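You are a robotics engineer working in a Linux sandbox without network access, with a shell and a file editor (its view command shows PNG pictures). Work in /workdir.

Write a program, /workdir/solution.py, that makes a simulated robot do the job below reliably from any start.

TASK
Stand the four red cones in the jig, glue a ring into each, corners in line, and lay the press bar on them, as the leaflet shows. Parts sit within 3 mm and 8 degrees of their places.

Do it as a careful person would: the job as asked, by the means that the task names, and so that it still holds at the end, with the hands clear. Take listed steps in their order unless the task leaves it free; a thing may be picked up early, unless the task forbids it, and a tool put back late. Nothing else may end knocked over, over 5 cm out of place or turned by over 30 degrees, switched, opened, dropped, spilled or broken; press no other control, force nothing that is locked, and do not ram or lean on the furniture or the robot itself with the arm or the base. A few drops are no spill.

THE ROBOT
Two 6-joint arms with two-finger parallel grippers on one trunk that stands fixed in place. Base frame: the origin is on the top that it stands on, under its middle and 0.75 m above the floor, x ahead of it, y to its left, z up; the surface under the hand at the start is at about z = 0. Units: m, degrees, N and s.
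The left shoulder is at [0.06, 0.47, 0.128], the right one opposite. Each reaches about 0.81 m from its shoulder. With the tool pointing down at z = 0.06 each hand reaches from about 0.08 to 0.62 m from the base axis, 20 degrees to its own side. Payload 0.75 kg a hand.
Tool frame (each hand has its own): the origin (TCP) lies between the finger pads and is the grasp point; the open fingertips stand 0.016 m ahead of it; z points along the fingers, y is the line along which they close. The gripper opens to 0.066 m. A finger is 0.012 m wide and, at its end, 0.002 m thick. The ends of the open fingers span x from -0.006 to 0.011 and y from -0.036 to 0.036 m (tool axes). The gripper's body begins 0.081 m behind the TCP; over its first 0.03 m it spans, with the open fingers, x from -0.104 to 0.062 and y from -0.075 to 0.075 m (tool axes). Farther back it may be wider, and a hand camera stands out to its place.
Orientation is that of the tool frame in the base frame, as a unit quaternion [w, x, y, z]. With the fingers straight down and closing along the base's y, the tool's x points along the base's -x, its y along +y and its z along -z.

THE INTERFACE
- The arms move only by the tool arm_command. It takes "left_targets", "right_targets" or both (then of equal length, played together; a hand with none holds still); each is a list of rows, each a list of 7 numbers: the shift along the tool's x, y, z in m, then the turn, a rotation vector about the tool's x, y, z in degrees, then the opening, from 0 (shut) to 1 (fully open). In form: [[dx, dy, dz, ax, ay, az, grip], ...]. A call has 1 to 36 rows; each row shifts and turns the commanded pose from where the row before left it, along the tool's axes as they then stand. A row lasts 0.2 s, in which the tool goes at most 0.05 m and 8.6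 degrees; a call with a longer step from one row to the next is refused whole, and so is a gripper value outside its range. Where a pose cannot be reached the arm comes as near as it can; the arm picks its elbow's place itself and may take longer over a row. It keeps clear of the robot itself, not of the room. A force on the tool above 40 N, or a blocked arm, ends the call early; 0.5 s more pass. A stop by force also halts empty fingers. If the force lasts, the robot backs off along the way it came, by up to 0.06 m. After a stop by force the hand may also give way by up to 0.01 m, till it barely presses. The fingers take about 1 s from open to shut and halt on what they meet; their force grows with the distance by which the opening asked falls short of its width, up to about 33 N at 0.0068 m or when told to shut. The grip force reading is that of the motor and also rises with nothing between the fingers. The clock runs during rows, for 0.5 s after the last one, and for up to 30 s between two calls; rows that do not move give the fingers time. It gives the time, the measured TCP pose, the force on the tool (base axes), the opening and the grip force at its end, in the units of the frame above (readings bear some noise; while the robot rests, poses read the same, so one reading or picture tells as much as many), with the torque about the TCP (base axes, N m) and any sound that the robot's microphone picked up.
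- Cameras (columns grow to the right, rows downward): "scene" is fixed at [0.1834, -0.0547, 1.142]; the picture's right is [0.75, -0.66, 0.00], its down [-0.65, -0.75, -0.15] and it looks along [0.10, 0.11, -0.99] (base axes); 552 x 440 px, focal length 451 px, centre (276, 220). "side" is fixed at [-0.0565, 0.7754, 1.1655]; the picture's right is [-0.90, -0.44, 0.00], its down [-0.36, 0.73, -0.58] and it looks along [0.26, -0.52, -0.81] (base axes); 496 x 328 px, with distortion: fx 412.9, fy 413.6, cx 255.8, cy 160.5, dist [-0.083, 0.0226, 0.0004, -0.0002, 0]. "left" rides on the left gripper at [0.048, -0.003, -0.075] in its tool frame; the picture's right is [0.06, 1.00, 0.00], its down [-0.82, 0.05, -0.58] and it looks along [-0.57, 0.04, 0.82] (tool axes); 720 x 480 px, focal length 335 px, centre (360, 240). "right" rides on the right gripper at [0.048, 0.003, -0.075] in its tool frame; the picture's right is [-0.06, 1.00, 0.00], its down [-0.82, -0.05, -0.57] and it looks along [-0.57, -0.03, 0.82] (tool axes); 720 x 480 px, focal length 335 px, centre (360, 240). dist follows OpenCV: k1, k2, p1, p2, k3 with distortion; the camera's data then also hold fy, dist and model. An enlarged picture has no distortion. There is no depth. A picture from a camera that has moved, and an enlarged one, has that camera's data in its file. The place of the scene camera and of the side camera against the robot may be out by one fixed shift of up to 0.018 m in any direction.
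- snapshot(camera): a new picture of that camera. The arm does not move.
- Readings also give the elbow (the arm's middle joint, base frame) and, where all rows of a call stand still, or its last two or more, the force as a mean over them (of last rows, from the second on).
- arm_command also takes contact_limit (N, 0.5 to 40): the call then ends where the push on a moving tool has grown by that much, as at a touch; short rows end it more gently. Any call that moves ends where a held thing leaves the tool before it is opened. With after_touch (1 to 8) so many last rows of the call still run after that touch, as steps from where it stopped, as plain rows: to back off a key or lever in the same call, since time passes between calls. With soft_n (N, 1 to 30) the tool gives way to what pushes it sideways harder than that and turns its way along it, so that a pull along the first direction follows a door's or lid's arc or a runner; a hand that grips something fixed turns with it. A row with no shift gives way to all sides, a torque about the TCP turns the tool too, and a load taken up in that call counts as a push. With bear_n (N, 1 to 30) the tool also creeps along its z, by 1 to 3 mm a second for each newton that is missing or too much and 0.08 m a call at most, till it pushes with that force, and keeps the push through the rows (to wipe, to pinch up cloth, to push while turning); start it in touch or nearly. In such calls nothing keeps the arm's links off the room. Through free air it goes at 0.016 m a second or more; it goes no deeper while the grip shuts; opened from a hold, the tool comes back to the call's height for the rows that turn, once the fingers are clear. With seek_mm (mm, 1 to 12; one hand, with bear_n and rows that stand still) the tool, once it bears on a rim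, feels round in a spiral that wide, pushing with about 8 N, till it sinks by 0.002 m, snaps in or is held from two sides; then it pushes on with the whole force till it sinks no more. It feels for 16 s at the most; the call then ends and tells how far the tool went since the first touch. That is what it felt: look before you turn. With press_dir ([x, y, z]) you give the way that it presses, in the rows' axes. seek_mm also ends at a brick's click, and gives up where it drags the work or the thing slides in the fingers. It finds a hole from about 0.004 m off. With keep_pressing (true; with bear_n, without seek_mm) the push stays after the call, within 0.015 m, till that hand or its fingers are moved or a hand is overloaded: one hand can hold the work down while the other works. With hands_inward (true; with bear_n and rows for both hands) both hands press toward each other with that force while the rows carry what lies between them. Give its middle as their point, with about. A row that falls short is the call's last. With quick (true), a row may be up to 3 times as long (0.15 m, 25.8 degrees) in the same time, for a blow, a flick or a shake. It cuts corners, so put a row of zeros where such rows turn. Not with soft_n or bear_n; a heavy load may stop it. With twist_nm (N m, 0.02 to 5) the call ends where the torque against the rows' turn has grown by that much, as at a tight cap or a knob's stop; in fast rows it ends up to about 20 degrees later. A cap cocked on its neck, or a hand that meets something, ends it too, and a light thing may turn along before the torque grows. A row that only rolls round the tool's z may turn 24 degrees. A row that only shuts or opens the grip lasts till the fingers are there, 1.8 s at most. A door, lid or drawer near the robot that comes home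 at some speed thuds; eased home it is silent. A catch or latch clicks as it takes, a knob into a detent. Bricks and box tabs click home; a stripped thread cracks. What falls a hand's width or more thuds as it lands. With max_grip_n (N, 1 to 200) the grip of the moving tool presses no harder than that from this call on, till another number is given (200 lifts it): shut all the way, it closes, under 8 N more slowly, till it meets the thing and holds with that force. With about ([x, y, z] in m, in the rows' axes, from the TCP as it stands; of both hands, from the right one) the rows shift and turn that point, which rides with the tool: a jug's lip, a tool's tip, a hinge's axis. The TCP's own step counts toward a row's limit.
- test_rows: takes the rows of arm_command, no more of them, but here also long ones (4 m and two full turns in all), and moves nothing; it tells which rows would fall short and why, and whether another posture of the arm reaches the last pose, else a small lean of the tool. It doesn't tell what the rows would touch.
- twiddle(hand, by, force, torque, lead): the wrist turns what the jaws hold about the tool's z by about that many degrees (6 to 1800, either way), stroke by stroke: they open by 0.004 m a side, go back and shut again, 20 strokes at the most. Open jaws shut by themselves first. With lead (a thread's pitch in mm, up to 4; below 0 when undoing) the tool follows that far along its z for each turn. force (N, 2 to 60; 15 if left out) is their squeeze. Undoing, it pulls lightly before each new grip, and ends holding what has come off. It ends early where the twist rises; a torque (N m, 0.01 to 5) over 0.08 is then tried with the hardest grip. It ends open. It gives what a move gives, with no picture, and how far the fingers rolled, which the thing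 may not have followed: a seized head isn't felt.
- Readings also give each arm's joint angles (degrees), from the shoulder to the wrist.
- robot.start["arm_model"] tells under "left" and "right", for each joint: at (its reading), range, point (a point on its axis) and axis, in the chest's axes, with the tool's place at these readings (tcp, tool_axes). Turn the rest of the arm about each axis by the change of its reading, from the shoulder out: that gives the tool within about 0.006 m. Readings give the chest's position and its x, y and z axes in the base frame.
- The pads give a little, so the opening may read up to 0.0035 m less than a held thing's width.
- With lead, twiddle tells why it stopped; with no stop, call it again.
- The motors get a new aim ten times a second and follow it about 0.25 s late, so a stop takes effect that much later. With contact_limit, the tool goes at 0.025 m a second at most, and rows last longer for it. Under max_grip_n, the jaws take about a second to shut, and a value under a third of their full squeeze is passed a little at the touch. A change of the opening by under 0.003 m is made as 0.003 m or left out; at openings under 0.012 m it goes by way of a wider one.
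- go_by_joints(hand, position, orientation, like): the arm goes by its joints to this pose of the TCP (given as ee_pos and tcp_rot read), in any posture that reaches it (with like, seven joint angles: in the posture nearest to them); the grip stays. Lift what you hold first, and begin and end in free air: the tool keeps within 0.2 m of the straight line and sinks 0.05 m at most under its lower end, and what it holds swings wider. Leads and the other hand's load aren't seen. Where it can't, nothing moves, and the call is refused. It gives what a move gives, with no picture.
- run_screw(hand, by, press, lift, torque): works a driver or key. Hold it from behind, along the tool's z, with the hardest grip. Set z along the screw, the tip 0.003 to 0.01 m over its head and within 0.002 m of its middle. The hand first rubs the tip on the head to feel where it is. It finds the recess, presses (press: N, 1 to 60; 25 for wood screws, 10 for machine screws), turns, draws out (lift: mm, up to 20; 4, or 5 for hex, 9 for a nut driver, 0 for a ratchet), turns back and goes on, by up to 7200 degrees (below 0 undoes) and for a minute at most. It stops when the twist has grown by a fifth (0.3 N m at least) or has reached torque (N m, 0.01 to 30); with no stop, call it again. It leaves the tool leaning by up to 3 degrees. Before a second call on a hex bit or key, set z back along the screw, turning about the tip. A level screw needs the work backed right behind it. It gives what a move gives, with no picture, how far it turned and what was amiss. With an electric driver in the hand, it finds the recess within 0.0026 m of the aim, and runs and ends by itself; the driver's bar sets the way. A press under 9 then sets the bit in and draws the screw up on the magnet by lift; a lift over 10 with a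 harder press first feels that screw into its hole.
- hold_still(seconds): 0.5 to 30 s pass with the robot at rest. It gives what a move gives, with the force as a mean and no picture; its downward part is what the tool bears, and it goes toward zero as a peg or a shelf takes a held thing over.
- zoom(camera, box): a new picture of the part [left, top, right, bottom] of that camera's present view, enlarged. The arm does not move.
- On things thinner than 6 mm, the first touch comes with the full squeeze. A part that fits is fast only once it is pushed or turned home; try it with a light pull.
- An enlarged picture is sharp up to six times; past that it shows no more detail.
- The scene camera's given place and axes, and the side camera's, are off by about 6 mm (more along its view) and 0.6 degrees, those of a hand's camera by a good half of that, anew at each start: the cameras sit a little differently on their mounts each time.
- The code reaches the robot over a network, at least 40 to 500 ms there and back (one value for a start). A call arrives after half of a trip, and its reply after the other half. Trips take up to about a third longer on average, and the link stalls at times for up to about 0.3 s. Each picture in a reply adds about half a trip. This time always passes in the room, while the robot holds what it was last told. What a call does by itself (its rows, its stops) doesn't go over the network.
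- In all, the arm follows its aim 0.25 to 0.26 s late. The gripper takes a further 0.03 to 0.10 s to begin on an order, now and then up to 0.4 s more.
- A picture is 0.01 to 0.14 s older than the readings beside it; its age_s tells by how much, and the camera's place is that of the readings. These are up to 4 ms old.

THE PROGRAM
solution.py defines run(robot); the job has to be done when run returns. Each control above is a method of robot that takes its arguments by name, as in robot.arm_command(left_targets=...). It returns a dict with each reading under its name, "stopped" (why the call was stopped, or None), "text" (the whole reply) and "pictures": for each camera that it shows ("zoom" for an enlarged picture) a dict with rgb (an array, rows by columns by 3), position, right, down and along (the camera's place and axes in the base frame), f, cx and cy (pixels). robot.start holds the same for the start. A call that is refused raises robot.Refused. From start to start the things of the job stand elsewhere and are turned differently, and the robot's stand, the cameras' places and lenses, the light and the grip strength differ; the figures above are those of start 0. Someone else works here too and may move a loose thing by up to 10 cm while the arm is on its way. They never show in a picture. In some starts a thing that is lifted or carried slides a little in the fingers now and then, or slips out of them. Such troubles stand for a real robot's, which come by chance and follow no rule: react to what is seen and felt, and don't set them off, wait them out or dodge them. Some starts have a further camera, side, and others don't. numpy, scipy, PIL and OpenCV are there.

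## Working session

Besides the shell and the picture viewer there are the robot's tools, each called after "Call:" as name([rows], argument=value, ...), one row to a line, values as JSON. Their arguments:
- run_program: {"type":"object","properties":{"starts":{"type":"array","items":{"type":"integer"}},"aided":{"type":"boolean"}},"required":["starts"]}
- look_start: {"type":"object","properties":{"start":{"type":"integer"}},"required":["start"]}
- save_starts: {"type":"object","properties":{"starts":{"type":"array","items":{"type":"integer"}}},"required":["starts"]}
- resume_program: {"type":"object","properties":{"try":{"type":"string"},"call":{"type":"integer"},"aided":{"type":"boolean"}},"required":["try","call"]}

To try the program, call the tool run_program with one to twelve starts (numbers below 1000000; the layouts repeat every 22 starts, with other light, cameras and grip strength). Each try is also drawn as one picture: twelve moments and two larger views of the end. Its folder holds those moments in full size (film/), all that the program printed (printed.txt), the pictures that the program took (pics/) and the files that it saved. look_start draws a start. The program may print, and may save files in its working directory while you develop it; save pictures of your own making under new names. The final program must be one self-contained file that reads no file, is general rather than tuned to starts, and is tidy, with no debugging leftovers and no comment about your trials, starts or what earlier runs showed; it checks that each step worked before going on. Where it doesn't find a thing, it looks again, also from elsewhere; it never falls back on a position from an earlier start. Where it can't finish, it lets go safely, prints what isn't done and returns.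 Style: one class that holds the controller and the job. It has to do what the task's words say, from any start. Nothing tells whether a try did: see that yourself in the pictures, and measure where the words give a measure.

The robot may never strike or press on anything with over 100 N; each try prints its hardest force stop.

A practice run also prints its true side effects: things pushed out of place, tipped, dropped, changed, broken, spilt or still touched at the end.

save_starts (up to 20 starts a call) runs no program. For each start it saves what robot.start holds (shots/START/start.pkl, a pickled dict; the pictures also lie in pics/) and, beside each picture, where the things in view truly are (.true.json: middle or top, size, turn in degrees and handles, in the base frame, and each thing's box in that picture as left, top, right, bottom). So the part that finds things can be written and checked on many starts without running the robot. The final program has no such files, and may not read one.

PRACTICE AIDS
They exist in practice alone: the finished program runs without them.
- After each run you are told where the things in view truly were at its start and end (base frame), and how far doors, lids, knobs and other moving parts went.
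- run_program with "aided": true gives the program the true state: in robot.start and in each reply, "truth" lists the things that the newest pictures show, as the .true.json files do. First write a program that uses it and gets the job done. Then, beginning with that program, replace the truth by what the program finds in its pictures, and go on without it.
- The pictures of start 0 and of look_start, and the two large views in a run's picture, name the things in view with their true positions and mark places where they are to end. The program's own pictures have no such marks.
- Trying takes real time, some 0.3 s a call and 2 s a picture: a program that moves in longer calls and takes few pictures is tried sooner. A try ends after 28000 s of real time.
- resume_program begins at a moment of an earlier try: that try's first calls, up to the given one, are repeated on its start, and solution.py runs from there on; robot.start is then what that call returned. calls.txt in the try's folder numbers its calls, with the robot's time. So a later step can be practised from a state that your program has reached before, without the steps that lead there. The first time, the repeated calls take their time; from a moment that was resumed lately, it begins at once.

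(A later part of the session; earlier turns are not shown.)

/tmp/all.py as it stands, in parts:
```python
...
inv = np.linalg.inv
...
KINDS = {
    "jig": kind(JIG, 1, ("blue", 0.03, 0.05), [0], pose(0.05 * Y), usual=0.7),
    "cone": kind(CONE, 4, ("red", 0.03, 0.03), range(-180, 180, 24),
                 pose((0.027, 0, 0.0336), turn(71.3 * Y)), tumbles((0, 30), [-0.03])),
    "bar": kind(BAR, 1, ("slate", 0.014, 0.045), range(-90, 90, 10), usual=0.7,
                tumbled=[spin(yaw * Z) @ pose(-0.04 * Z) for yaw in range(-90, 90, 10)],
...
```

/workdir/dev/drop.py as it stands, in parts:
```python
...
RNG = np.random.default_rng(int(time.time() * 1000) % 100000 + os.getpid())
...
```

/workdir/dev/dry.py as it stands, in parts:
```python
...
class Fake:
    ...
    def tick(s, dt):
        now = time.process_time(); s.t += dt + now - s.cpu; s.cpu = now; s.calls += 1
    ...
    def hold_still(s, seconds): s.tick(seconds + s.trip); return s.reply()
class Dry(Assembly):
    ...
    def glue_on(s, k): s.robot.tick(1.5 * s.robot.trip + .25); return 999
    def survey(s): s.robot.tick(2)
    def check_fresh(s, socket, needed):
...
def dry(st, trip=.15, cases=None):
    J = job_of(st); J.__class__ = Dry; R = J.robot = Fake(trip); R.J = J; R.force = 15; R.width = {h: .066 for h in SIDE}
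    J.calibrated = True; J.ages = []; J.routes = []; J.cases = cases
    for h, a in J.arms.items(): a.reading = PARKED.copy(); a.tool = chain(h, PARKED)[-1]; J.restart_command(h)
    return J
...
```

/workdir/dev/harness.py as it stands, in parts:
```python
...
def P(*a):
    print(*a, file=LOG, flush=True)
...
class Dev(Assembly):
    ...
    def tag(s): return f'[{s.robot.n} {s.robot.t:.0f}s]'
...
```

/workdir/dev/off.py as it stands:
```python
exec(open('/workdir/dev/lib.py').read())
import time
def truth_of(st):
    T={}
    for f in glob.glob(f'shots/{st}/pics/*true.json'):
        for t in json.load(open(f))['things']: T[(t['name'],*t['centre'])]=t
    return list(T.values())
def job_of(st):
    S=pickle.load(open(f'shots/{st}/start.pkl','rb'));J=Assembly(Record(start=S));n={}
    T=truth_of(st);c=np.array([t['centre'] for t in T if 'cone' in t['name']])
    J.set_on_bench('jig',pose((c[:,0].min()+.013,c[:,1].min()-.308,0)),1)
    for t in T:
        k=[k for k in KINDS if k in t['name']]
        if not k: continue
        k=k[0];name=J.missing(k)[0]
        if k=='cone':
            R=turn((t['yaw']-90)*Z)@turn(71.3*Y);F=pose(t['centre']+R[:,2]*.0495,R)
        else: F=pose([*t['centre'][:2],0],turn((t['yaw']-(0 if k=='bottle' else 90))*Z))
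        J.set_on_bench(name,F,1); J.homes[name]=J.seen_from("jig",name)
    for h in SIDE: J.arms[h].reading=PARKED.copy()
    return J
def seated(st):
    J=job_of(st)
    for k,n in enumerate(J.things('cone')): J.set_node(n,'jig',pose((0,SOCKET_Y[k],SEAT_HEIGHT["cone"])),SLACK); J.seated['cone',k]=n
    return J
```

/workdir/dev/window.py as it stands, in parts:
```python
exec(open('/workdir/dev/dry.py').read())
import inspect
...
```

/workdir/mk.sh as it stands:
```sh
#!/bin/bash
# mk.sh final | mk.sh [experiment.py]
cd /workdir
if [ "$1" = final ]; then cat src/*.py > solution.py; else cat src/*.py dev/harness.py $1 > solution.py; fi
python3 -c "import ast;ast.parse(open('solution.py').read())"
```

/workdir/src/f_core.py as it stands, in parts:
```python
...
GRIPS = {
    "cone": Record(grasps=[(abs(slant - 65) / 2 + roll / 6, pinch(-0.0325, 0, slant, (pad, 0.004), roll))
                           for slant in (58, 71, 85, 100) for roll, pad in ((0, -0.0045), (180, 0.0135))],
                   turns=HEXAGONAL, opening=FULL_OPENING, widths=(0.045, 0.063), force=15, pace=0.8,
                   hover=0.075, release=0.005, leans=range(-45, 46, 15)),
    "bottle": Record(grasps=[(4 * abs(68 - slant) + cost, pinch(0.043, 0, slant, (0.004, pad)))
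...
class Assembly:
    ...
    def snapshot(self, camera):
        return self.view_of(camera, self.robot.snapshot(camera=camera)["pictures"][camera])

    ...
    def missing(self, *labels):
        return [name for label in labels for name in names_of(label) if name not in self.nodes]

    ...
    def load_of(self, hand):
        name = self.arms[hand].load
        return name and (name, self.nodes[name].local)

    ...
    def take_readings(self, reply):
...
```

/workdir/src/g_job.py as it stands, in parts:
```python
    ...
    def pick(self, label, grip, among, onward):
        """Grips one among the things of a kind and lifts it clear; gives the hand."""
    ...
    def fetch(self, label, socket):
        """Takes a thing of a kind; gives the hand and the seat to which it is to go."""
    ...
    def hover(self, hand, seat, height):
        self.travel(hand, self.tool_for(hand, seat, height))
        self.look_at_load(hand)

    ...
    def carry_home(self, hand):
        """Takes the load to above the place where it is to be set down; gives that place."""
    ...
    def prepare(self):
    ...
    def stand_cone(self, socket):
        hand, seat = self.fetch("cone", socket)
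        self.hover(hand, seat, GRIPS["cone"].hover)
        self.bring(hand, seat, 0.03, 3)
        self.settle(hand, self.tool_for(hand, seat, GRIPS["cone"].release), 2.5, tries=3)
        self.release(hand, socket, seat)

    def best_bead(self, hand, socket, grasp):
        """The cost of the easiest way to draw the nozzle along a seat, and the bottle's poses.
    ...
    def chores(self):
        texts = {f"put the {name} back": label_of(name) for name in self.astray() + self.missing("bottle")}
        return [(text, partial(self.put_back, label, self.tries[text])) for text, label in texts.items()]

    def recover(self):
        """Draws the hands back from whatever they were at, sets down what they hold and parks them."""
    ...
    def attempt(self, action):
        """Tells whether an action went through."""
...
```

```bash
cd /workdir && cat > dev/x13_main.py <<'EOF'
def main(job):
    job.wants_drop = lambda name: False
    job.take_readings(job.robot.hold_still(seconds=0.5)); job.prepare()
    def truth(k): return [(np.round(np.array(t['centre']) * 1e3).tolist(), t['tilt'], t['yaw']) for t in job.robot.truth or [] if k in t['name']]
    def clean(label):
        job.left_to_do = lambda: []; t0 = job.clock; job.tries.clear(); n = 0
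        for n in range(7):
            if n and not job.chores() and not job.missing(*KINDS): break
            if not job.attempt(job.next_step):
                job.upset = True; any(job.attempt(job.recover) for _ in range(3))
        del job.left_to_do
        job.attempt(job.review); ok = not job.chores() and not job.missing(*KINDS)
        P(job.tag(), 'RESULT', label, 'OK' if ok else 'STUCK', 'steps', n, f'{job.clock - t0:.0f}s', truth(label)); print('RESULT', label, ok, n)
        job.upset = not ok
        return ok
    def sample(label, action):
        job.dropped = None; job.wants_drop = lambda name: True
        job.attempt(action); job.wants_drop = lambda name: False; job.upset = True
        any(job.attempt(job.recover) for _ in range(3))
        job.robot.snapshot(camera='scene'); P(job.tag(), 'LANDED', label, truth(label))
        return clean(label)
    mode = MODE(job)
    if mode == 'cone':
        for k in range(4):
            if ('cone', k) not in job.seated and not sample('cone', lambda: job.stand_cone(k)): return
            if ('cone', k) not in job.seated and not job.attempt(lambda: job.stand_cone(k)): return
    else:
        for k in range(4):
            if not job.attempt(lambda: job.stand_cone(k)):
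                job.upset = True; job.recover(); clean('cone')
                if ('cone', k) not in job.seated: job.stand_cone(k)
            job.attempt(job.review)
    def ring(k):
        hand, seat = job.fetch('ring', k); job.hover(hand, seat, GRIPS['ring'].hover)
    def bottle(k):
        hand = job.pick("bottle", GRIPS['bottle'], job.loose, lambda hand, _, grasp: job.best_bead(hand, k, grasp)[0])
        back = RNG.random() < .5; want, job.wants_drop = job.wants_drop, lambda name: not back
        job.hover(hand, job.best_bead(hand, k, inv(job.load_of(hand)[1]))[1][4], .03)
        job.wants_drop = want; job.carry_home(hand)
    def bar():
        hand, seat = job.fetch('bar', 0); job.hover(hand, seat, GRIPS['bar'].hover)
    todo = dict(cone=['bottle', 'ring'], bottle=['bottle'] * 4 + ['ring'] * 2, ring=['ring'] * 5 + ['bottle'])[mode]; stuck = set()
    for label in todo + ['bar']:
        k = int(RNG.integers(4))
        if not sample(label, dict(ring=lambda: ring(k), bottle=lambda: bottle(k), bar=bar)[label]): return
def MODE(job): return ('cone', 'bottle', 'bottle', 'ring')[int(RNG.integers(4))]
def _cp(s, label):
    if 'search' in label or 'put_back' in label or 'recover' in label: pickle.dump({k: v for k, v in s.__dict__.items() if k not in ('robot', 'wants_drop', 'left_to_do')}, open(f'cp_{label}.pkl', 'wb')); P(s.tag(), 'CHECKPOINT', label)
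Dev.checkpoint = _cp
EOF
cat dev/drop.py dev/x13_main.py > dev/x13.py && ./mk.sh dev/x13.py && export OMP_NUM_THREADS=1 && python3 - <<'EOF'
import re
s=open('/workdir/dev/dry.py').read()
s=s.replace("    def survey(s): s.robot.tick(2)","    def survey(s): s.robot.tick(2)")
open('/workdir/dev/dry.py','w').write(s)
EOF
python3 dev/dry.py /tmp/cases.pkl 0.15 31 & python3 dev/dry.py /tmp/cases2.pkl 0.15 32; wait
```

```text
32 time 477 calls 268 cpu 44 ages [32, 33, 35, 34]
  empty  n  15 rows 17/33 cpu 0.2/1.1 gap 19/12 top 232/381 side 18/95 over 162/404 length 391/588
  cone   n   4 rows 21/25 cpu 0.3/0.3 gap 22/17 top 189/213 side 83/168 over 100/227 length 540/831
  bottle n   8 rows 28/30 cpu 0.4/0.6 gap 17/5 top 227/241 side 67/186 over 219/432 length 479/650
  ring   n   4 rows 18/23 cpu 0.7/1.0 gap 19/8 top 207/245 side 47/80 over 86/148 length 451/619
  bar    n   1 rows 8/8 cpu 0.1/0.1 gap 20/20 top 242/242 side 2/2 over 237/237 length 237/237
31 time 481 calls 269 cpu 50 ages [34, 36, 33, 32]
  empty  n  15 rows 17/34 cpu 0.2/1.3 gap 26/13 top 237/381 side 20/80 over 165/397 length 402/747
  cone   n   4 rows 21/26 cpu 0.4/0.8 gap 20/14 top 197/208 side 82/165 over 109/226 length 543/822
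  bottle n   8 rows 28/30 cpu 0.3/0.4 gap 19/5 top 221/241 side 7/12 over 296/429 length 391/494
  ring   n   4 rows 17/25 cpu 0.8/1.7 gap 26/24 top 221/245 side 62/214 over 169/319 length 558/897
  bar    n   1 rows 9/9 cpu 0.1/0.1 gap 25/25 top 243/243 side 2/2 over 242/242 length 242/242
```

Call:
run_program(starts=[0,1,2,3,4,5,6,7,8,9,10,11], aided=true)

```text
start 0: the program ran to its end; ended at 415 s after 214 calls; force stops 0; side effects: none; picture: runs/043_start0/film.png
truly, at the start (base frame, m): red cone middle [0.27, 0.284, 0.018], turned 95.0 degrees; cream ring middle [0.182, -0.262, 0.008], turned 92.0 degrees; red cone middle [0.27, 0.396, 0.018], turned 86.0 degrees; cream ring middle [0.185, -0.372, 0.008], turned -83.0 degrees; red cone middle [0.4, 0.286, 0.018], turned 84.0 degrees; cream ring middle [0.506, -0.364, 0.008], turned 15.0 degrees; red cone middle [0.4, 0.394, 0.018], turned 93.0 degrees; cream ring middle [0.386, -0.395, 0.008], turned 18.0 degrees; press bar middle [0.405, -0.015, 0.024], turned -93.0 degrees; gel glue bottle middle [0.354, -0.291, 0.054], turned -110.0 degrees
truly, at the end (base frame, m): red cone middle [0.283, 0.12, 0.067], turned 90.0 degrees; cream ring middle [0.182, -0.262, 0.008], turned 92.0 degrees; red cone middle [0.283, -0.08, 0.067], turned -30.0 degrees; cream ring middle [0.185, -0.372, 0.008], turned -83.0 degrees; red cone middle [0.283, 0.02, 0.067], turned -30.0 degrees; cream ring middle [0.506, -0.364, 0.008], turned 15.0 degrees; red cone middle [0.283, -0.18, 0.067], turned -30.0 degrees; cream ring middle [0.386, -0.395, 0.008], turned 18.0 degrees; press bar middle [0.405, -0.015, 0.024], turned -94.0 degrees
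Trouble: the bottle slipped out of the fingers
RESULT bottle True 1
Trouble: the bottle slipped out of the fingers
Trouble: neither hand has a way to take the bottle
Trouble: neither hand has a way to take the bottle
Trouble: neither hand has a way to take the bottle
Trouble: neither hand has a way to take the bottle
Trouble: neither hand has a way to take the bottle
Trouble: neither hand has a way to take the bottle
Trouble: neither hand has a way to take the bottle
RESULT bottle False 6

start 1: the program ran to its end; ended at 234 s after 141 calls; force stops 0; side effects: none; picture: runs/043_start1/film.png
truly, at the start (base frame, m): red cone middle [0.27, 0.234, 0.018], turned 95.0 degrees; cream ring middle [0.316, -0.388, 0.008], turned -51.0 degrees; red cone middle [0.27, 0.346, 0.018], turned 86.0 degrees; cream ring middle [0.214, -0.401, 0.008], turned 120.0 degrees; red cone middle [0.4, 0.236, 0.018], turned 84.0 degrees; cream ring middle [0.147, -0.124, 0.008], turned 174.0 degrees; red cone middle [0.4, 0.344, 0.018], turned 93.0 degrees; cream ring middle [0.514, -0.376, 0.008], turned -126.0 degrees; press bar middle [0.41, -0.066, 0.024], turned -95.0 degrees; gel glue bottle middle [0.389, -0.347, 0.054], turned -95.0 degrees; brown roof middle [0.323, 0.706, 0.05], turned -60.0 degrees; grey battlement middle [0.228, 0.725, 0.029], turned -90.0 degrees
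truly, at the end (base frame, m): red cone middle [0.27, 0.234, 0.018], turned 95.0 degrees; cream ring middle [0.316, -0.388, 0.008], turned -51.0 degrees; red cone middle [0.402, 0.234, 0.018], turned 84.0 degrees; cream ring middle [0.214, -0.401, 0.008], turned 120.0 degrees; red cone middle [0.332, 0.385, 0.018], turned 101.0 degrees; cream ring middle [0.128, -0.13, 0.008], turned 171.0 degrees; red cone middle [0.283, -0.23, 0.067], turned 150.0 degrees; cream ring middle [0.514, -0.376, 0.008], turned -126.0 degrees; press bar middle [0.41, -0.066, 0.024], turned -95.0 degrees; gel glue bottle middle [0.389, -0.347, 0.054], turned -95.0 degrees; brown roof middle [0.323, 0.706, 0.05], turned -60.0 degrees; grey battlement middle [0.228, 0.725, 0.029], turned -90.0 degrees
Trouble: the cone 1 slipped out of the fingers
RESULT cone True 1
Trouble: the cone 2 slipped out of the fingers
RESULT cone False 1

start 2: the program ran to its end; ended at 838 s after 459 calls; force stops 0; side effects: none; picture: runs/043_start2/film.png
truly, at the start (base frame, m): red cone middle [0.27, 0.284, 0.018], turned 95.0 degrees; cream ring middle [0.206, -0.421, 0.008], turned 2.0 degrees; red cone middle [0.27, 0.396, 0.018], turned 86.0 degrees; cream ring middle [0.283, -0.504, 0.008], turned 176.0 degrees; red cone middle [0.4, 0.286, 0.018], turned 84.0 degrees; cream ring middle [0.14, -0.294, 0.008], turned -39.0 degrees; red cone middle [0.4, 0.394, 0.018], turned 93.0 degrees; cream ring middle [0.308, -0.352, 0.008], turned -145.0 degrees; press bar middle [0.404, -0.023, 0.024], turned 90.0 degrees; gel glue bottle middle [0.435, -0.333, 0.054], turned -107.0 degrees
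truly, at the end (base frame, m): red cone middle [0.283, 0.12, 0.067], turned 150.0 degrees; cream ring middle [0.204, -0.42, 0.008], turned 2.0 degrees; red cone middle [0.283, 0.02, 0.067], turned 90.0 degrees; cream ring middle [0.286, -0.504, 0.008], turned 55.0 degrees; red cone middle [0.283, -0.08, 0.067], turned -30.0 degrees; cream ring middle [0.134, -0.294, 0.008], turned -27.0 degrees; red cone middle [0.283, -0.18, 0.067], turned 30.0 degrees; cream ring middle [0.308, -0.352, 0.008], turned -145.0 degrees; press bar middle [0.419, -0.027, 0.019], turned 110.0 degrees; gel glue bottle middle [0.435, -0.333, 0.054], turned -89.0 degrees
Trouble: the cone 1 slipped out of the fingers
RESULT cone True 1
Trouble: the cone 3 slipped out of the fingers
RESULT cone True 1
Trouble: the cone 3 slipped out of the fingers
RESULT cone True 1
Trouble: the cone 4 slipped out of the fingers
RESULT cone True 1
Trouble: the bottle slipped out of the fingers
Trouble: the fingers missed the bottle
Trouble: neither hand has a way to take the bottle
RESULT bottle True 4
Trouble: the ring 4 slipped out of the fingers
Trouble: the ring 4 slipped out of the fingers
RESULT ring True 2
Trouble: the bar slipped out of the fingers
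Trouble: neither hand has a way to take the bar
Trouble: neither hand has a way to take the bar
Trouble: neither hand has a way to take the bar
Trouble: neither hand has a way to take the bar
Trouble: neither hand has a way to take the bar
Trouble: neither hand has a way to take the bar
Trouble: neither hand has a way to take the bar
RESULT bar False 6

start 3: the program ran to its end; ended at 491 s after 271 calls; force stops 0; side effects: none; picture: runs/043_start3/film.png
truly, at the start (base frame, m): red cone middle [0.27, 0.284, 0.018], turned 95.0 degrees; cream ring middle [0.262, -0.551, 0.008], turned -120.0 degrees; red cone middle [0.27, 0.396, 0.018], turned 86.0 degrees; cream ring middle [0.092, -0.165, 0.008], turned 15.0 degrees; red cone middle [0.4, 0.286, 0.018], turned 84.0 degrees; cream ring middle [0.392, -0.394, 0.008], turned 175.0 degrees; red cone middle [0.4, 0.394, 0.018], turned 93.0 degrees; cream ring middle [0.23, -0.387, 0.008], turned -62.0 degrees; press bar middle [0.378, -0.034, 0.024], turned -90.0 degrees; gel glue bottle middle [0.35, -0.31, 0.054], turned -92.0 degrees; brown roof middle [0.323, 0.756, 0.05], turned -60.0 degrees
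truly, at the end (base frame, m): red cone middle [0.283, 0.12, 0.067], turned 89.0 degrees; cream ring middle [0.262, -0.551, 0.008], turned -120.0 degrees; red cone middle [0.283, 0.02, 0.067], turned -30.0 degrees; cream ring middle [0.046, -0.193, 0.008], turned 3.0 degrees; red cone middle [0.283, -0.08, 0.067], turned -30.0 degrees; cream ring middle [0.445, -0.36, 0.008], turned 159.0 degrees; red cone middle [0.283, -0.18, 0.067], turned 29.0 degrees; cream ring middle [0.23, -0.387, 0.008], turned -62.0 degrees; press bar middle [0.378, -0.034, 0.024], turned -90.0 degrees; gel glue bottle middle [0.348, -0.306, 0.054], turned 96.0 degrees
Trouble: the bottle slipped out of the fingers
RESULT bottle True 1
Trouble: the bottle slipped out of the fingers
RESULT bottle True 1
Trouble: the bottle slipped out of the fingers
RESULT bottle False 1

start 4: the program ran to its end; ended at 977 s after 429 calls; force stops 6, the hardest at 44 N; side effects: none; picture: runs/043_start4/film.png
truly, at the start (base frame, m): red cone middle [0.27, 0.284, 0.018], turned 95.0 degrees; cream ring middle [0.13, -0.001, 0.008], turned -94.0 degrees; red cone middle [0.27, 0.396, 0.018], turned 86.0 degrees; cream ring middle [0.151, -0.349, 0.008], turned 12.0 degrees; red cone middle [0.4, 0.286, 0.018], turned 84.0 degrees; cream ring middle [0.25, -0.361, 0.008], turned 41.0 degrees; red cone middle [0.4, 0.394, 0.018], turned 93.0 degrees; cream ring middle [0.337, -0.492, 0.008], turned 22.0 degrees; press bar middle [0.412, -0.024, 0.024], turned -96.0 degrees; gel glue bottle middle [0.447, -0.332, 0.054], turned -122.0 degrees
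truly, at the end (base frame, m): 
Trouble: the bottle slipped out of the fingers
RESULT bottle True 1
Trouble: the bottle slipped out of the fingers
RESULT bottle True 1
Trouble: the bottle slipped out of the fingers
RESULT bottle True 1
Trouble: the bottle slipped out of the fingers
RESULT bottle True 1
Trouble: the ring 4 slipped out of the fingers
Trouble: the right arm was stopped: stopped in row 2 (right hand): the force on the tool passed its limit at 44 N (the readings are from after the stop); the commanded pose is now the measured one
Trouble: the right arm was stopped: stopped in row 1 (right hand): the force on the tool passed its limit at 40 N (the readings are from after the stop); the commanded pose is now the measured one
Trouble: the right arm was stopped: stopped in row 3 (right hand): the force on the tool passed its limit at 40 N (the readings are from after the stop); the commanded pose is now the measured one
Trouble: the right arm was stopped: stopped in row 1 (right hand): the force on the tool passed its limit at 41 N (the readings are from after the stop); the commanded pose is now the measured one
Trouble: the right arm was stopped: stopped in row 2 (right hand): the force on the tool passed its limit at 40 N (the readings are from after the stop); the commanded pose is now the measured one
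Trouble: the fingers missed the ring 4
Trouble: the right arm was stopped: stopped in row 5 (right hand): the force on the tool passed its limit at 40 N (the readings are from after the stop); the commanded pose is now the measured one
RESULT ring False 6

start 5: the program ran to its end; ended at 947 s after 435 calls; force stops 0; side effects: none; picture: runs/043_start5/film.png
truly, at the start (base frame, m): red cone middle [0.27, 0.284, 0.018], turned 95.0 degrees; cream ring middle [0.442, -0.372, 0.008], turned -110.0 degrees; red cone middle [0.27, 0.396, 0.018], turned 86.0 degrees; cream ring middle [0.137, -0.335, 0.008], turned 98.0 degrees; red cone middle [0.4, 0.286, 0.018], turned 84.0 degrees; cream ring middle [0.255, -0.361, 0.008], turned -62.0 degrees; red cone middle [0.4, 0.394, 0.018], turned 93.0 degrees; cream ring middle [0.35, -0.548, 0.008], turned -20.0 degrees; press bar middle [0.421, -0.013, 0.024], turned -90.0 degrees; gel glue bottle middle [0.4, -0.274, 0.054], turned -92.0 degrees; brown roof middle [0.323, 0.756, 0.05], turned -60.0 degrees
truly, at the end (base frame, m): red cone middle [0.283, 0.12, 0.067], turned 90.0 degrees; cream ring middle [0.447, -0.371, 0.008], turned -171.0 degrees; red cone middle [0.283, -0.08, 0.067], turned -30.0 degrees; cream ring middle [0.137, -0.335, 0.008], turned 98.0 degrees; red cone middle [0.283, 0.02, 0.067], turned -30.0 degrees; cream ring middle [0.255, -0.361, 0.008], turned -62.0 degrees; red cone middle [0.283, -0.18, 0.067], turned -30.0 degrees; cream ring middle [0.35, -0.548, 0.008], turned -20.0 degrees; press bar middle [0.421, -0.015, 0.024], turned -90.0 degrees; gel glue bottle middle [0.398, -0.272, 0.054], turned 164.0 degrees
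Trouble: the bottle slipped out of the fingers
RESULT bottle True 1
Trouble: the bottle slipped out of the fingers
Trouble: neither hand has a way to take the bottle
RESULT bottle True 2
Trouble: the bottle slipped out of the fingers
RESULT bottle True 1
Trouble: the bottle slipped out of the fingers
RESULT bottle True 1
Trouble: the ring 3 slipped out of the fingers
RESULT ring True 1
Trouble: the ring 3 slipped out of the fingers
RESULT ring True 1
Trouble: the bar slipped out of the fingers
RESULT bar True 1

start 6: the program ran to its end; ended at 1489 s after 778 calls; force stops 0; side effects: none; picture: runs/043_start6/film.png
truly, at the start (base frame, m): red cone middle [0.27, 0.234, 0.018], turned 95.0 degrees; cream ring middle [0.082, -0.274, 0.008], turned -137.0 degrees; red cone middle [0.27, 0.346, 0.018], turned 86.0 degrees; cream ring middle [0.525, -0.454, 0.008], turned 98.0 degrees; red cone middle [0.4, 0.236, 0.018], turned 84.0 degrees; cream ring middle [0.346, -0.396, 0.008], turned 36.0 degrees; red cone middle [0.4, 0.344, 0.018], turned 93.0 degrees; cream ring middle [0.182, -0.186, 0.008], turned -79.0 degrees; press bar middle [0.428, -0.056, 0.024], turned -94.0 degrees; gel glue bottle middle [0.538, -0.293, 0.054], turned -105.0 degrees
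truly, at the end (base frame, m): red cone middle [0.283, -0.03, 0.067], turned 29.0 degrees; cream ring middle [0.082, -0.274, 0.008], turned -137.0 degrees; red cone middle [0.283, -0.13, 0.067], turned -30.0 degrees; cream ring middle [0.525, -0.454, 0.008], turned 98.0 degrees; red cone middle [0.283, 0.07, 0.067], turned 90.0 degrees; cream ring middle [0.349, -0.396, 0.008], turned 156.0 degrees; red cone middle [0.283, -0.23, 0.067], turned 90.0 degrees; cream ring middle [0.103, -0.184, 0.008], turned -136.0 degrees; press bar middle [0.428, -0.054, 0.024], turned -94.0 degrees; brown roof middle [0.323, 0.706, 0.05], turned -60.0 degrees
Trouble: the cone 1 slipped out of the fingers
Trouble: the cone 1 doesn't stay in one place
Trouble: the cone 1 doesn't stay in one place
Trouble: the cone 1 doesn't stay in one place
RESULT cone True 4
Trouble: the cone 4 slipped out of the fingers
RESULT cone True 1
Trouble: the cone 2 slipped out of the fingers
RESULT cone True 1
Trouble: the cone 2 slipped out of the fingers
RESULT cone True 1
Trouble: the bottle slipped out of the fingers
RESULT bottle True 1
Trouble: the ring 3 slipped out of the fingers
RESULT ring True 1
Trouble: the bar slipped out of the fingers
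RESULT bar True 1

start 7: the program ran to its end; ended at 823 s after 457 calls; force stops 0; side effects: none; picture: runs/043_start7/film.png
truly, at the start (base frame, m): red cone middle [0.22, 0.284, 0.018], turned 95.0 degrees; cream ring middle [0.48, -0.334, 0.008], turned -136.0 degrees; red cone middle [0.22, 0.396, 0.018], turned 86.0 degrees; cream ring middle [0.364, -0.354, 0.008], turned 49.0 degrees; red cone middle [0.35, 0.286, 0.018], turned 84.0 degrees; cream ring middle [0.163, -0.356, 0.008], turned -71.0 degrees; red cone middle [0.35, 0.394, 0.018], turned 93.0 degrees; cream ring middle [0.081, -0.122, 0.008], turned 34.0 degrees; press bar middle [0.347, -0.03, 0.024], turned -87.0 degrees; gel glue bottle middle [0.466, -0.22, 0.054], turned -53.0 degrees
truly, at the end (base frame, m): red cone middle [0.233, 0.12, 0.067], turned 91.0 degrees; cream ring middle [0.48, -0.334, 0.008], turned -136.0 degrees; red cone middle [0.233, -0.08, 0.067], turned -30.0 degrees; cream ring middle [0.402, -0.385, 0.008], turned 95.0 degrees; red cone middle [0.233, 0.02, 0.067], turned -30.0 degrees; cream ring middle [0.163, -0.356, 0.008], turned -71.0 degrees; red cone middle [0.233, -0.18, 0.067], turned -30.0 degrees; cream ring middle [0.083, -0.123, 0.008], turned 34.0 degrees; press bar middle [0.346, -0.031, 0.024], turned -88.0 degrees
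Trouble: the bottle slipped out of the fingers
RESULT bottle True 1
Trouble: the bottle slipped out of the fingers
Trouble: neither hand has a way to take the bottle
RESULT bottle True 2
Trouble: the bottle slipped out of the fingers
RESULT bottle True 1
Trouble: the bottle slipped out of the fingers
RESULT bottle True 1
Trouble: the ring 1 slipped out of the fingers
RESULT ring True 1
Trouble: the ring 3 slipped out of the fingers
RESULT ring True 2
Trouble: the bar slipped out of the fingers
RESULT bar True 1

start 8: the program ran to its end; ended at 2019 s after 1013 calls; force stops 1, the hardest at 41 N; side effects: none; picture: runs/043_start8/film.png
truly, at the start (base frame, m): red cone middle [0.27, 0.284, 0.018], turned 95.0 degrees; cream ring middle [0.05, -0.282, 0.008], turned 156.0 degrees; red cone middle [0.27, 0.396, 0.018], turned 86.0 degrees; cream ring middle [0.186, -0.378, 0.008], turned 74.0 degrees; red cone middle [0.4, 0.286, 0.018], turned 84.0 degrees; cream ring middle [0.083, -0.131, 0.008], turned 151.0 degrees; red cone middle [0.4, 0.394, 0.018], turned 93.0 degrees; cream ring middle [0.522, -0.343, 0.008], turned 0.0 degrees; press bar middle [0.409, -0.02, 0.024], turned -99.0 degrees; gel glue bottle middle [0.364, -0.342, 0.054], turned -78.0 degrees; brown roof middle [0.323, 0.756, 0.05], turned -60.0 degrees
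truly, at the end (base frame, m): red cone middle [0.283, 0.12, 0.067], turned 90.0 degrees; cream ring middle [0.05, -0.282, 0.008], turned 156.0 degrees; red cone middle [0.283, 0.02, 0.067], turned -30.0 degrees; cream ring middle [0.186, -0.378, 0.008], turned 74.0 degrees; red cone middle [0.283, -0.08, 0.067], turned -30.0 degrees; cream ring middle [0.045, -0.15, 0.008], turned 71.0 degrees; red cone middle [0.283, -0.18, 0.067], turned 30.0 degrees; cream ring middle [0.525, -0.346, 0.008], turned -165.0 degrees; press bar middle [0.379, -0.024, 0.019], turned -85.0 degrees; gel glue bottle middle [0.367, -0.339, 0.054], turned 104.0 degrees
Trouble: the ring 3 slipped out of the fingers
RESULT ring True 1
Trouble: the ring 4 slipped out of the fingers
RESULT ring True 1
Trouble: the ring 3 slipped out of the fingers
Trouble: the left arm was stopped: stopped in row 1 (left hand): the force on the tool passed its limit at 41 N (the readings are from after the stop); the commanded pose is now the measured one
RESULT ring True 3
Trouble: the ring 3 slipped out of the fingers
RESULT ring True 1
Trouble: the ring 3 slipped out of the fingers
RESULT ring True 1
Trouble: the bottle slipped out of the fingers
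Trouble: the right arm was stopped: out of reach
RESULT bottle True 2
Trouble: the bar slipped out of the fingers
Trouble: found no bar to take
Trouble: neither hand has a way to take the bar
Trouble: neither hand has a way to take the bar
Trouble: neither hand has a way to take the bar
RESULT bar False 6

start 9: the program ran to its end; ended at 506 s after 277 calls; force stops 0; side effects: none; picture: runs/043_start9/film.png
truly, at the start (base frame, m): red cone middle [0.22, 0.234, 0.018], turned 95.0 degrees; cream ring middle [0.066, -0.149, 0.008], turned -115.0 degrees; red cone middle [0.22, 0.346, 0.018], turned 86.0 degrees; cream ring middle [0.466, -0.49, 0.008], turned 99.0 degrees; red cone middle [0.35, 0.236, 0.018], turned 84.0 degrees; cream ring middle [0.302, -0.534, 0.008], turned 170.0 degrees; red cone middle [0.35, 0.344, 0.018], turned 93.0 degrees; cream ring middle [0.289, -0.391, 0.008], turned -11.0 degrees; press bar middle [0.342, -0.057, 0.024], turned -83.0 degrees; gel glue bottle middle [0.382, -0.362, 0.054], turned -117.0 degrees; brown roof middle [0.273, 0.706, 0.05], turned -60.0 degrees
truly, at the end (base frame, m): red cone middle [0.233, 0.07, 0.067], turned 90.0 degrees; cream ring middle [0.066, -0.149, 0.008], turned -115.0 degrees; red cone middle [0.233, -0.13, 0.067], turned -30.0 degrees; cream ring middle [0.466, -0.49, 0.008], turned 99.0 degrees; red cone middle [0.233, -0.03, 0.067], turned -30.0 degrees; cream ring middle [0.302, -0.534, 0.008], turned 170.0 degrees; red cone middle [0.233, -0.23, 0.067], turned 30.0 degrees; cream ring middle [0.289, -0.391, 0.008], turned -11.0 degrees; press bar middle [0.342, -0.057, 0.024], turned -83.0 degrees; brown roof middle [0.273, 0.706, 0.05],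 turned -60.0 degrees; gel glue bottle middle [0.294, -0.22, 0.01], turned 19.0 degrees
Trouble: the bottle slipped out of the fingers
RESULT bottle True 1
Trouble: the bottle slipped out of the fingers
Trouble: neither hand has a way to take the bottle
RESULT bottle True 2
Trouble: the bottle slipped out of the fingers
Trouble: neither hand has a way to take the bottle
Trouble: neither hand has a way to take the bottle
Trouble: neither hand has a way to take the bottle
Trouble: neither hand has a way to take the bottle
Trouble: neither hand has a way to take the bottle
Trouble: neither hand has a way to take the bottle
Trouble: neither hand has a way to take the bottle
RESULT bottle False 6

start 10: the program ran to its end; ended at 494 s after 279 calls; force stops 0; side effects: none; picture: runs/043_start10/film.png
truly, at the start (base frame, m): red cone middle [0.27, 0.284, 0.018], turned 95.0 degrees; cream ring middle [0.171, -0.193, 0.008], turned 38.0 degrees; red cone middle [0.27, 0.396, 0.018], turned 86.0 degrees; cream ring middle [0.167, -0.361, 0.008], turned 169.0 degrees; red cone middle [0.4, 0.286, 0.018], turned 84.0 degrees; cream ring middle [0.265, -0.348, 0.008], turned 116.0 degrees; red cone middle [0.4, 0.394, 0.018], turned 93.0 degrees; cream ring middle [0.2, -0.513, 0.008], turned -111.0 degrees; press bar middle [0.385, -0.014, 0.024], turned -91.0 degrees; gel glue bottle middle [0.404, -0.346, 0.054], turned -104.0 degrees; brown roof middle [0.323, 0.756, 0.05], turned -60.0 degrees; grey battlement middle [0.228, 0.775, 0.029], turned -90.0 degrees
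truly, at the end (base frame, m): red cone middle [0.283, 0.12, 0.067], turned 90.0 degrees; cream ring middle [0.171, -0.193, 0.008], turned 38.0 degrees; red cone middle [0.283, 0.02, 0.067], turned -31.0 degrees; cream ring middle [0.167, -0.361, 0.008], turned 169.0 degrees; red cone middle [0.283, -0.08, 0.067], turned -29.0 degrees; cream ring middle [0.265, -0.348, 0.008], turned 116.0 degrees; red cone middle [0.283, -0.18, 0.067], turned 30.0 degrees; cream ring middle [0.2, -0.513, 0.008], turned -111.0 degrees; press bar middle [0.385, -0.014, 0.024], turned -91.0 degrees
Trouble: the bottle slipped out of the fingers
RESULT bottle True 2
Trouble: the bottle slipped out of the fingers
Trouble: neither hand has a way to take the bottle
Trouble: neither hand has a way to take the bottle
Trouble: neither hand has a way to take the bottle
Trouble: neither hand has a way to take the bottle
Trouble: neither hand has a way to take the bottle
Trouble: neither hand has a way to take the bottle
Trouble: neither hand has a way to take the bottle
RESULT bottle False 6

start 11: the program ran to its end; ended at 542 s after 324 calls; force stops 6, the hardest at 48 N; side effects: none; picture: runs/043_start11/film.png
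truly, at the start (base frame, m): red cone middle [0.27, 0.284, 0.018], turned 95.0 degrees; cream ring middle [0.175, 0.004, 0.008], turned -75.0 degrees; red cone middle [0.27, 0.396, 0.018], turned 86.0 degrees; cream ring middle [0.283, -0.444, 0.008], turned 128.0 degrees; red cone middle [0.4, 0.286, 0.018], turned 84.0 degrees; cream ring middle [0.434, -0.365, 0.008], turned 8.0 degrees; red cone middle [0.4, 0.394, 0.018], turned 93.0 degrees; cream ring middle [0.228, -0.336, 0.008], turned 105.0 degrees; press bar middle [0.398, -0.008, 0.024], turned -96.0 degrees; gel glue bottle middle [0.356, -0.274, 0.054], turned -108.0 degrees
truly, at the end (base frame, m): red cone middle [0.283, 0.12, 0.067], turned 90.0 degrees; cream ring middle [0.175, 0.004, 0.008], turned -75.0 degrees; red cone middle [0.283, 0.02, 0.067], turned -30.0 degrees; cream ring middle [0.283, -0.444, 0.008], turned 128.0 degrees; red cone middle [0.283, -0.08, 0.067], turned -30.0 degrees; cream ring middle [0.427, -0.389, 0.008], turned -131.0 degrees; red cone middle [0.283, -0.18, 0.067], turned 30.0 degrees; cream ring middle [0.228, -0.336, 0.008], turned 105.0 degrees; press bar middle [0.398, -0.008, 0.024], turned -96.0 degrees; gel glue bottle middle [0.358, -0.291, 0.054], turned 19.0 degrees
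Trouble: the ring 4 slipped out of the fingers
RESULT ring True 1
Trouble: the ring 4 slipped out of the fingers
Trouble: neither hand has a way to take the bottle
Trouble: neither hand has a way to take the bottle
RESULT ring True 4
Trouble: the ring 4 slipped out of the fingers
Trouble: the right arm was stopped: stopped in row 1 (right hand): the force on the tool passed its limit at 45 N (the readings are from after the stop); the commanded pose is now the measured one
Trouble: the right arm was stopped: stopped in row 2 (right hand): the force on the tool passed its limit at 43 N (the readings are from after the stop); the commanded pose is now the measured one
Trouble: the right arm was stopped: stopped in row 2 (right hand): the force on the tool passed its limit at 44 N (the readings are from after the stop); the commanded pose is now the measured one
Trouble: the right arm was stopped: stopped in row 2 (right hand): the force on the tool passed its limit at 40 N (the readings are from after the stop); the commanded pose is now the measured one
Trouble: the right arm was stopped: stopped in row 2 (right hand): the force on the tool passed its limit at 40 N (the readings are from after the stop); the commanded pose is now the measured one
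Trouble: the right arm was stopped: stopped in row 2 (right hand): the force on the tool passed its limit at 48 N (the readings are from after the stop); the commanded pose is now the measured one
RESULT ring False 6
```

```bash
cd /workdir; wc -l src/*.py; ls runs | tail -15; cat lg; cat mk.sh
```

```text
   16 src/a_head.py
   82 src/b_geom.py
  176 src/c_models.py
  293 src/d_vision.py
  138 src/e_arm.py
  692 src/f_core.py
  531 src/g_job.py
 1928 total
042_start7
042_start8
042_start9
043_start0
043_start1
043_start10
043_start11
043_start2
043_start3
043_start4
043_start5
043_start6
043_start7
043_start8
043_start9
#!/bin/bash
# lg run [width]
grep -v -e creep -e TEXT /workdir/runs/$1/log.txt | sed -e 's/  */ /g' -e 's/\[ /[/g' -e 's/ \]/]/g' | cut -c1-${2:-170}
#!/bin/bash
# mk.sh final | mk.sh [experiment.py]
cd /workdir
if [ "$1" = final ]; then cat src/*.py > solution.py; else cat src/*.py dev/harness.py $1 > solution.py; fi
python3 -c "import ast;ast.parse(open('solution.py').read())"
```

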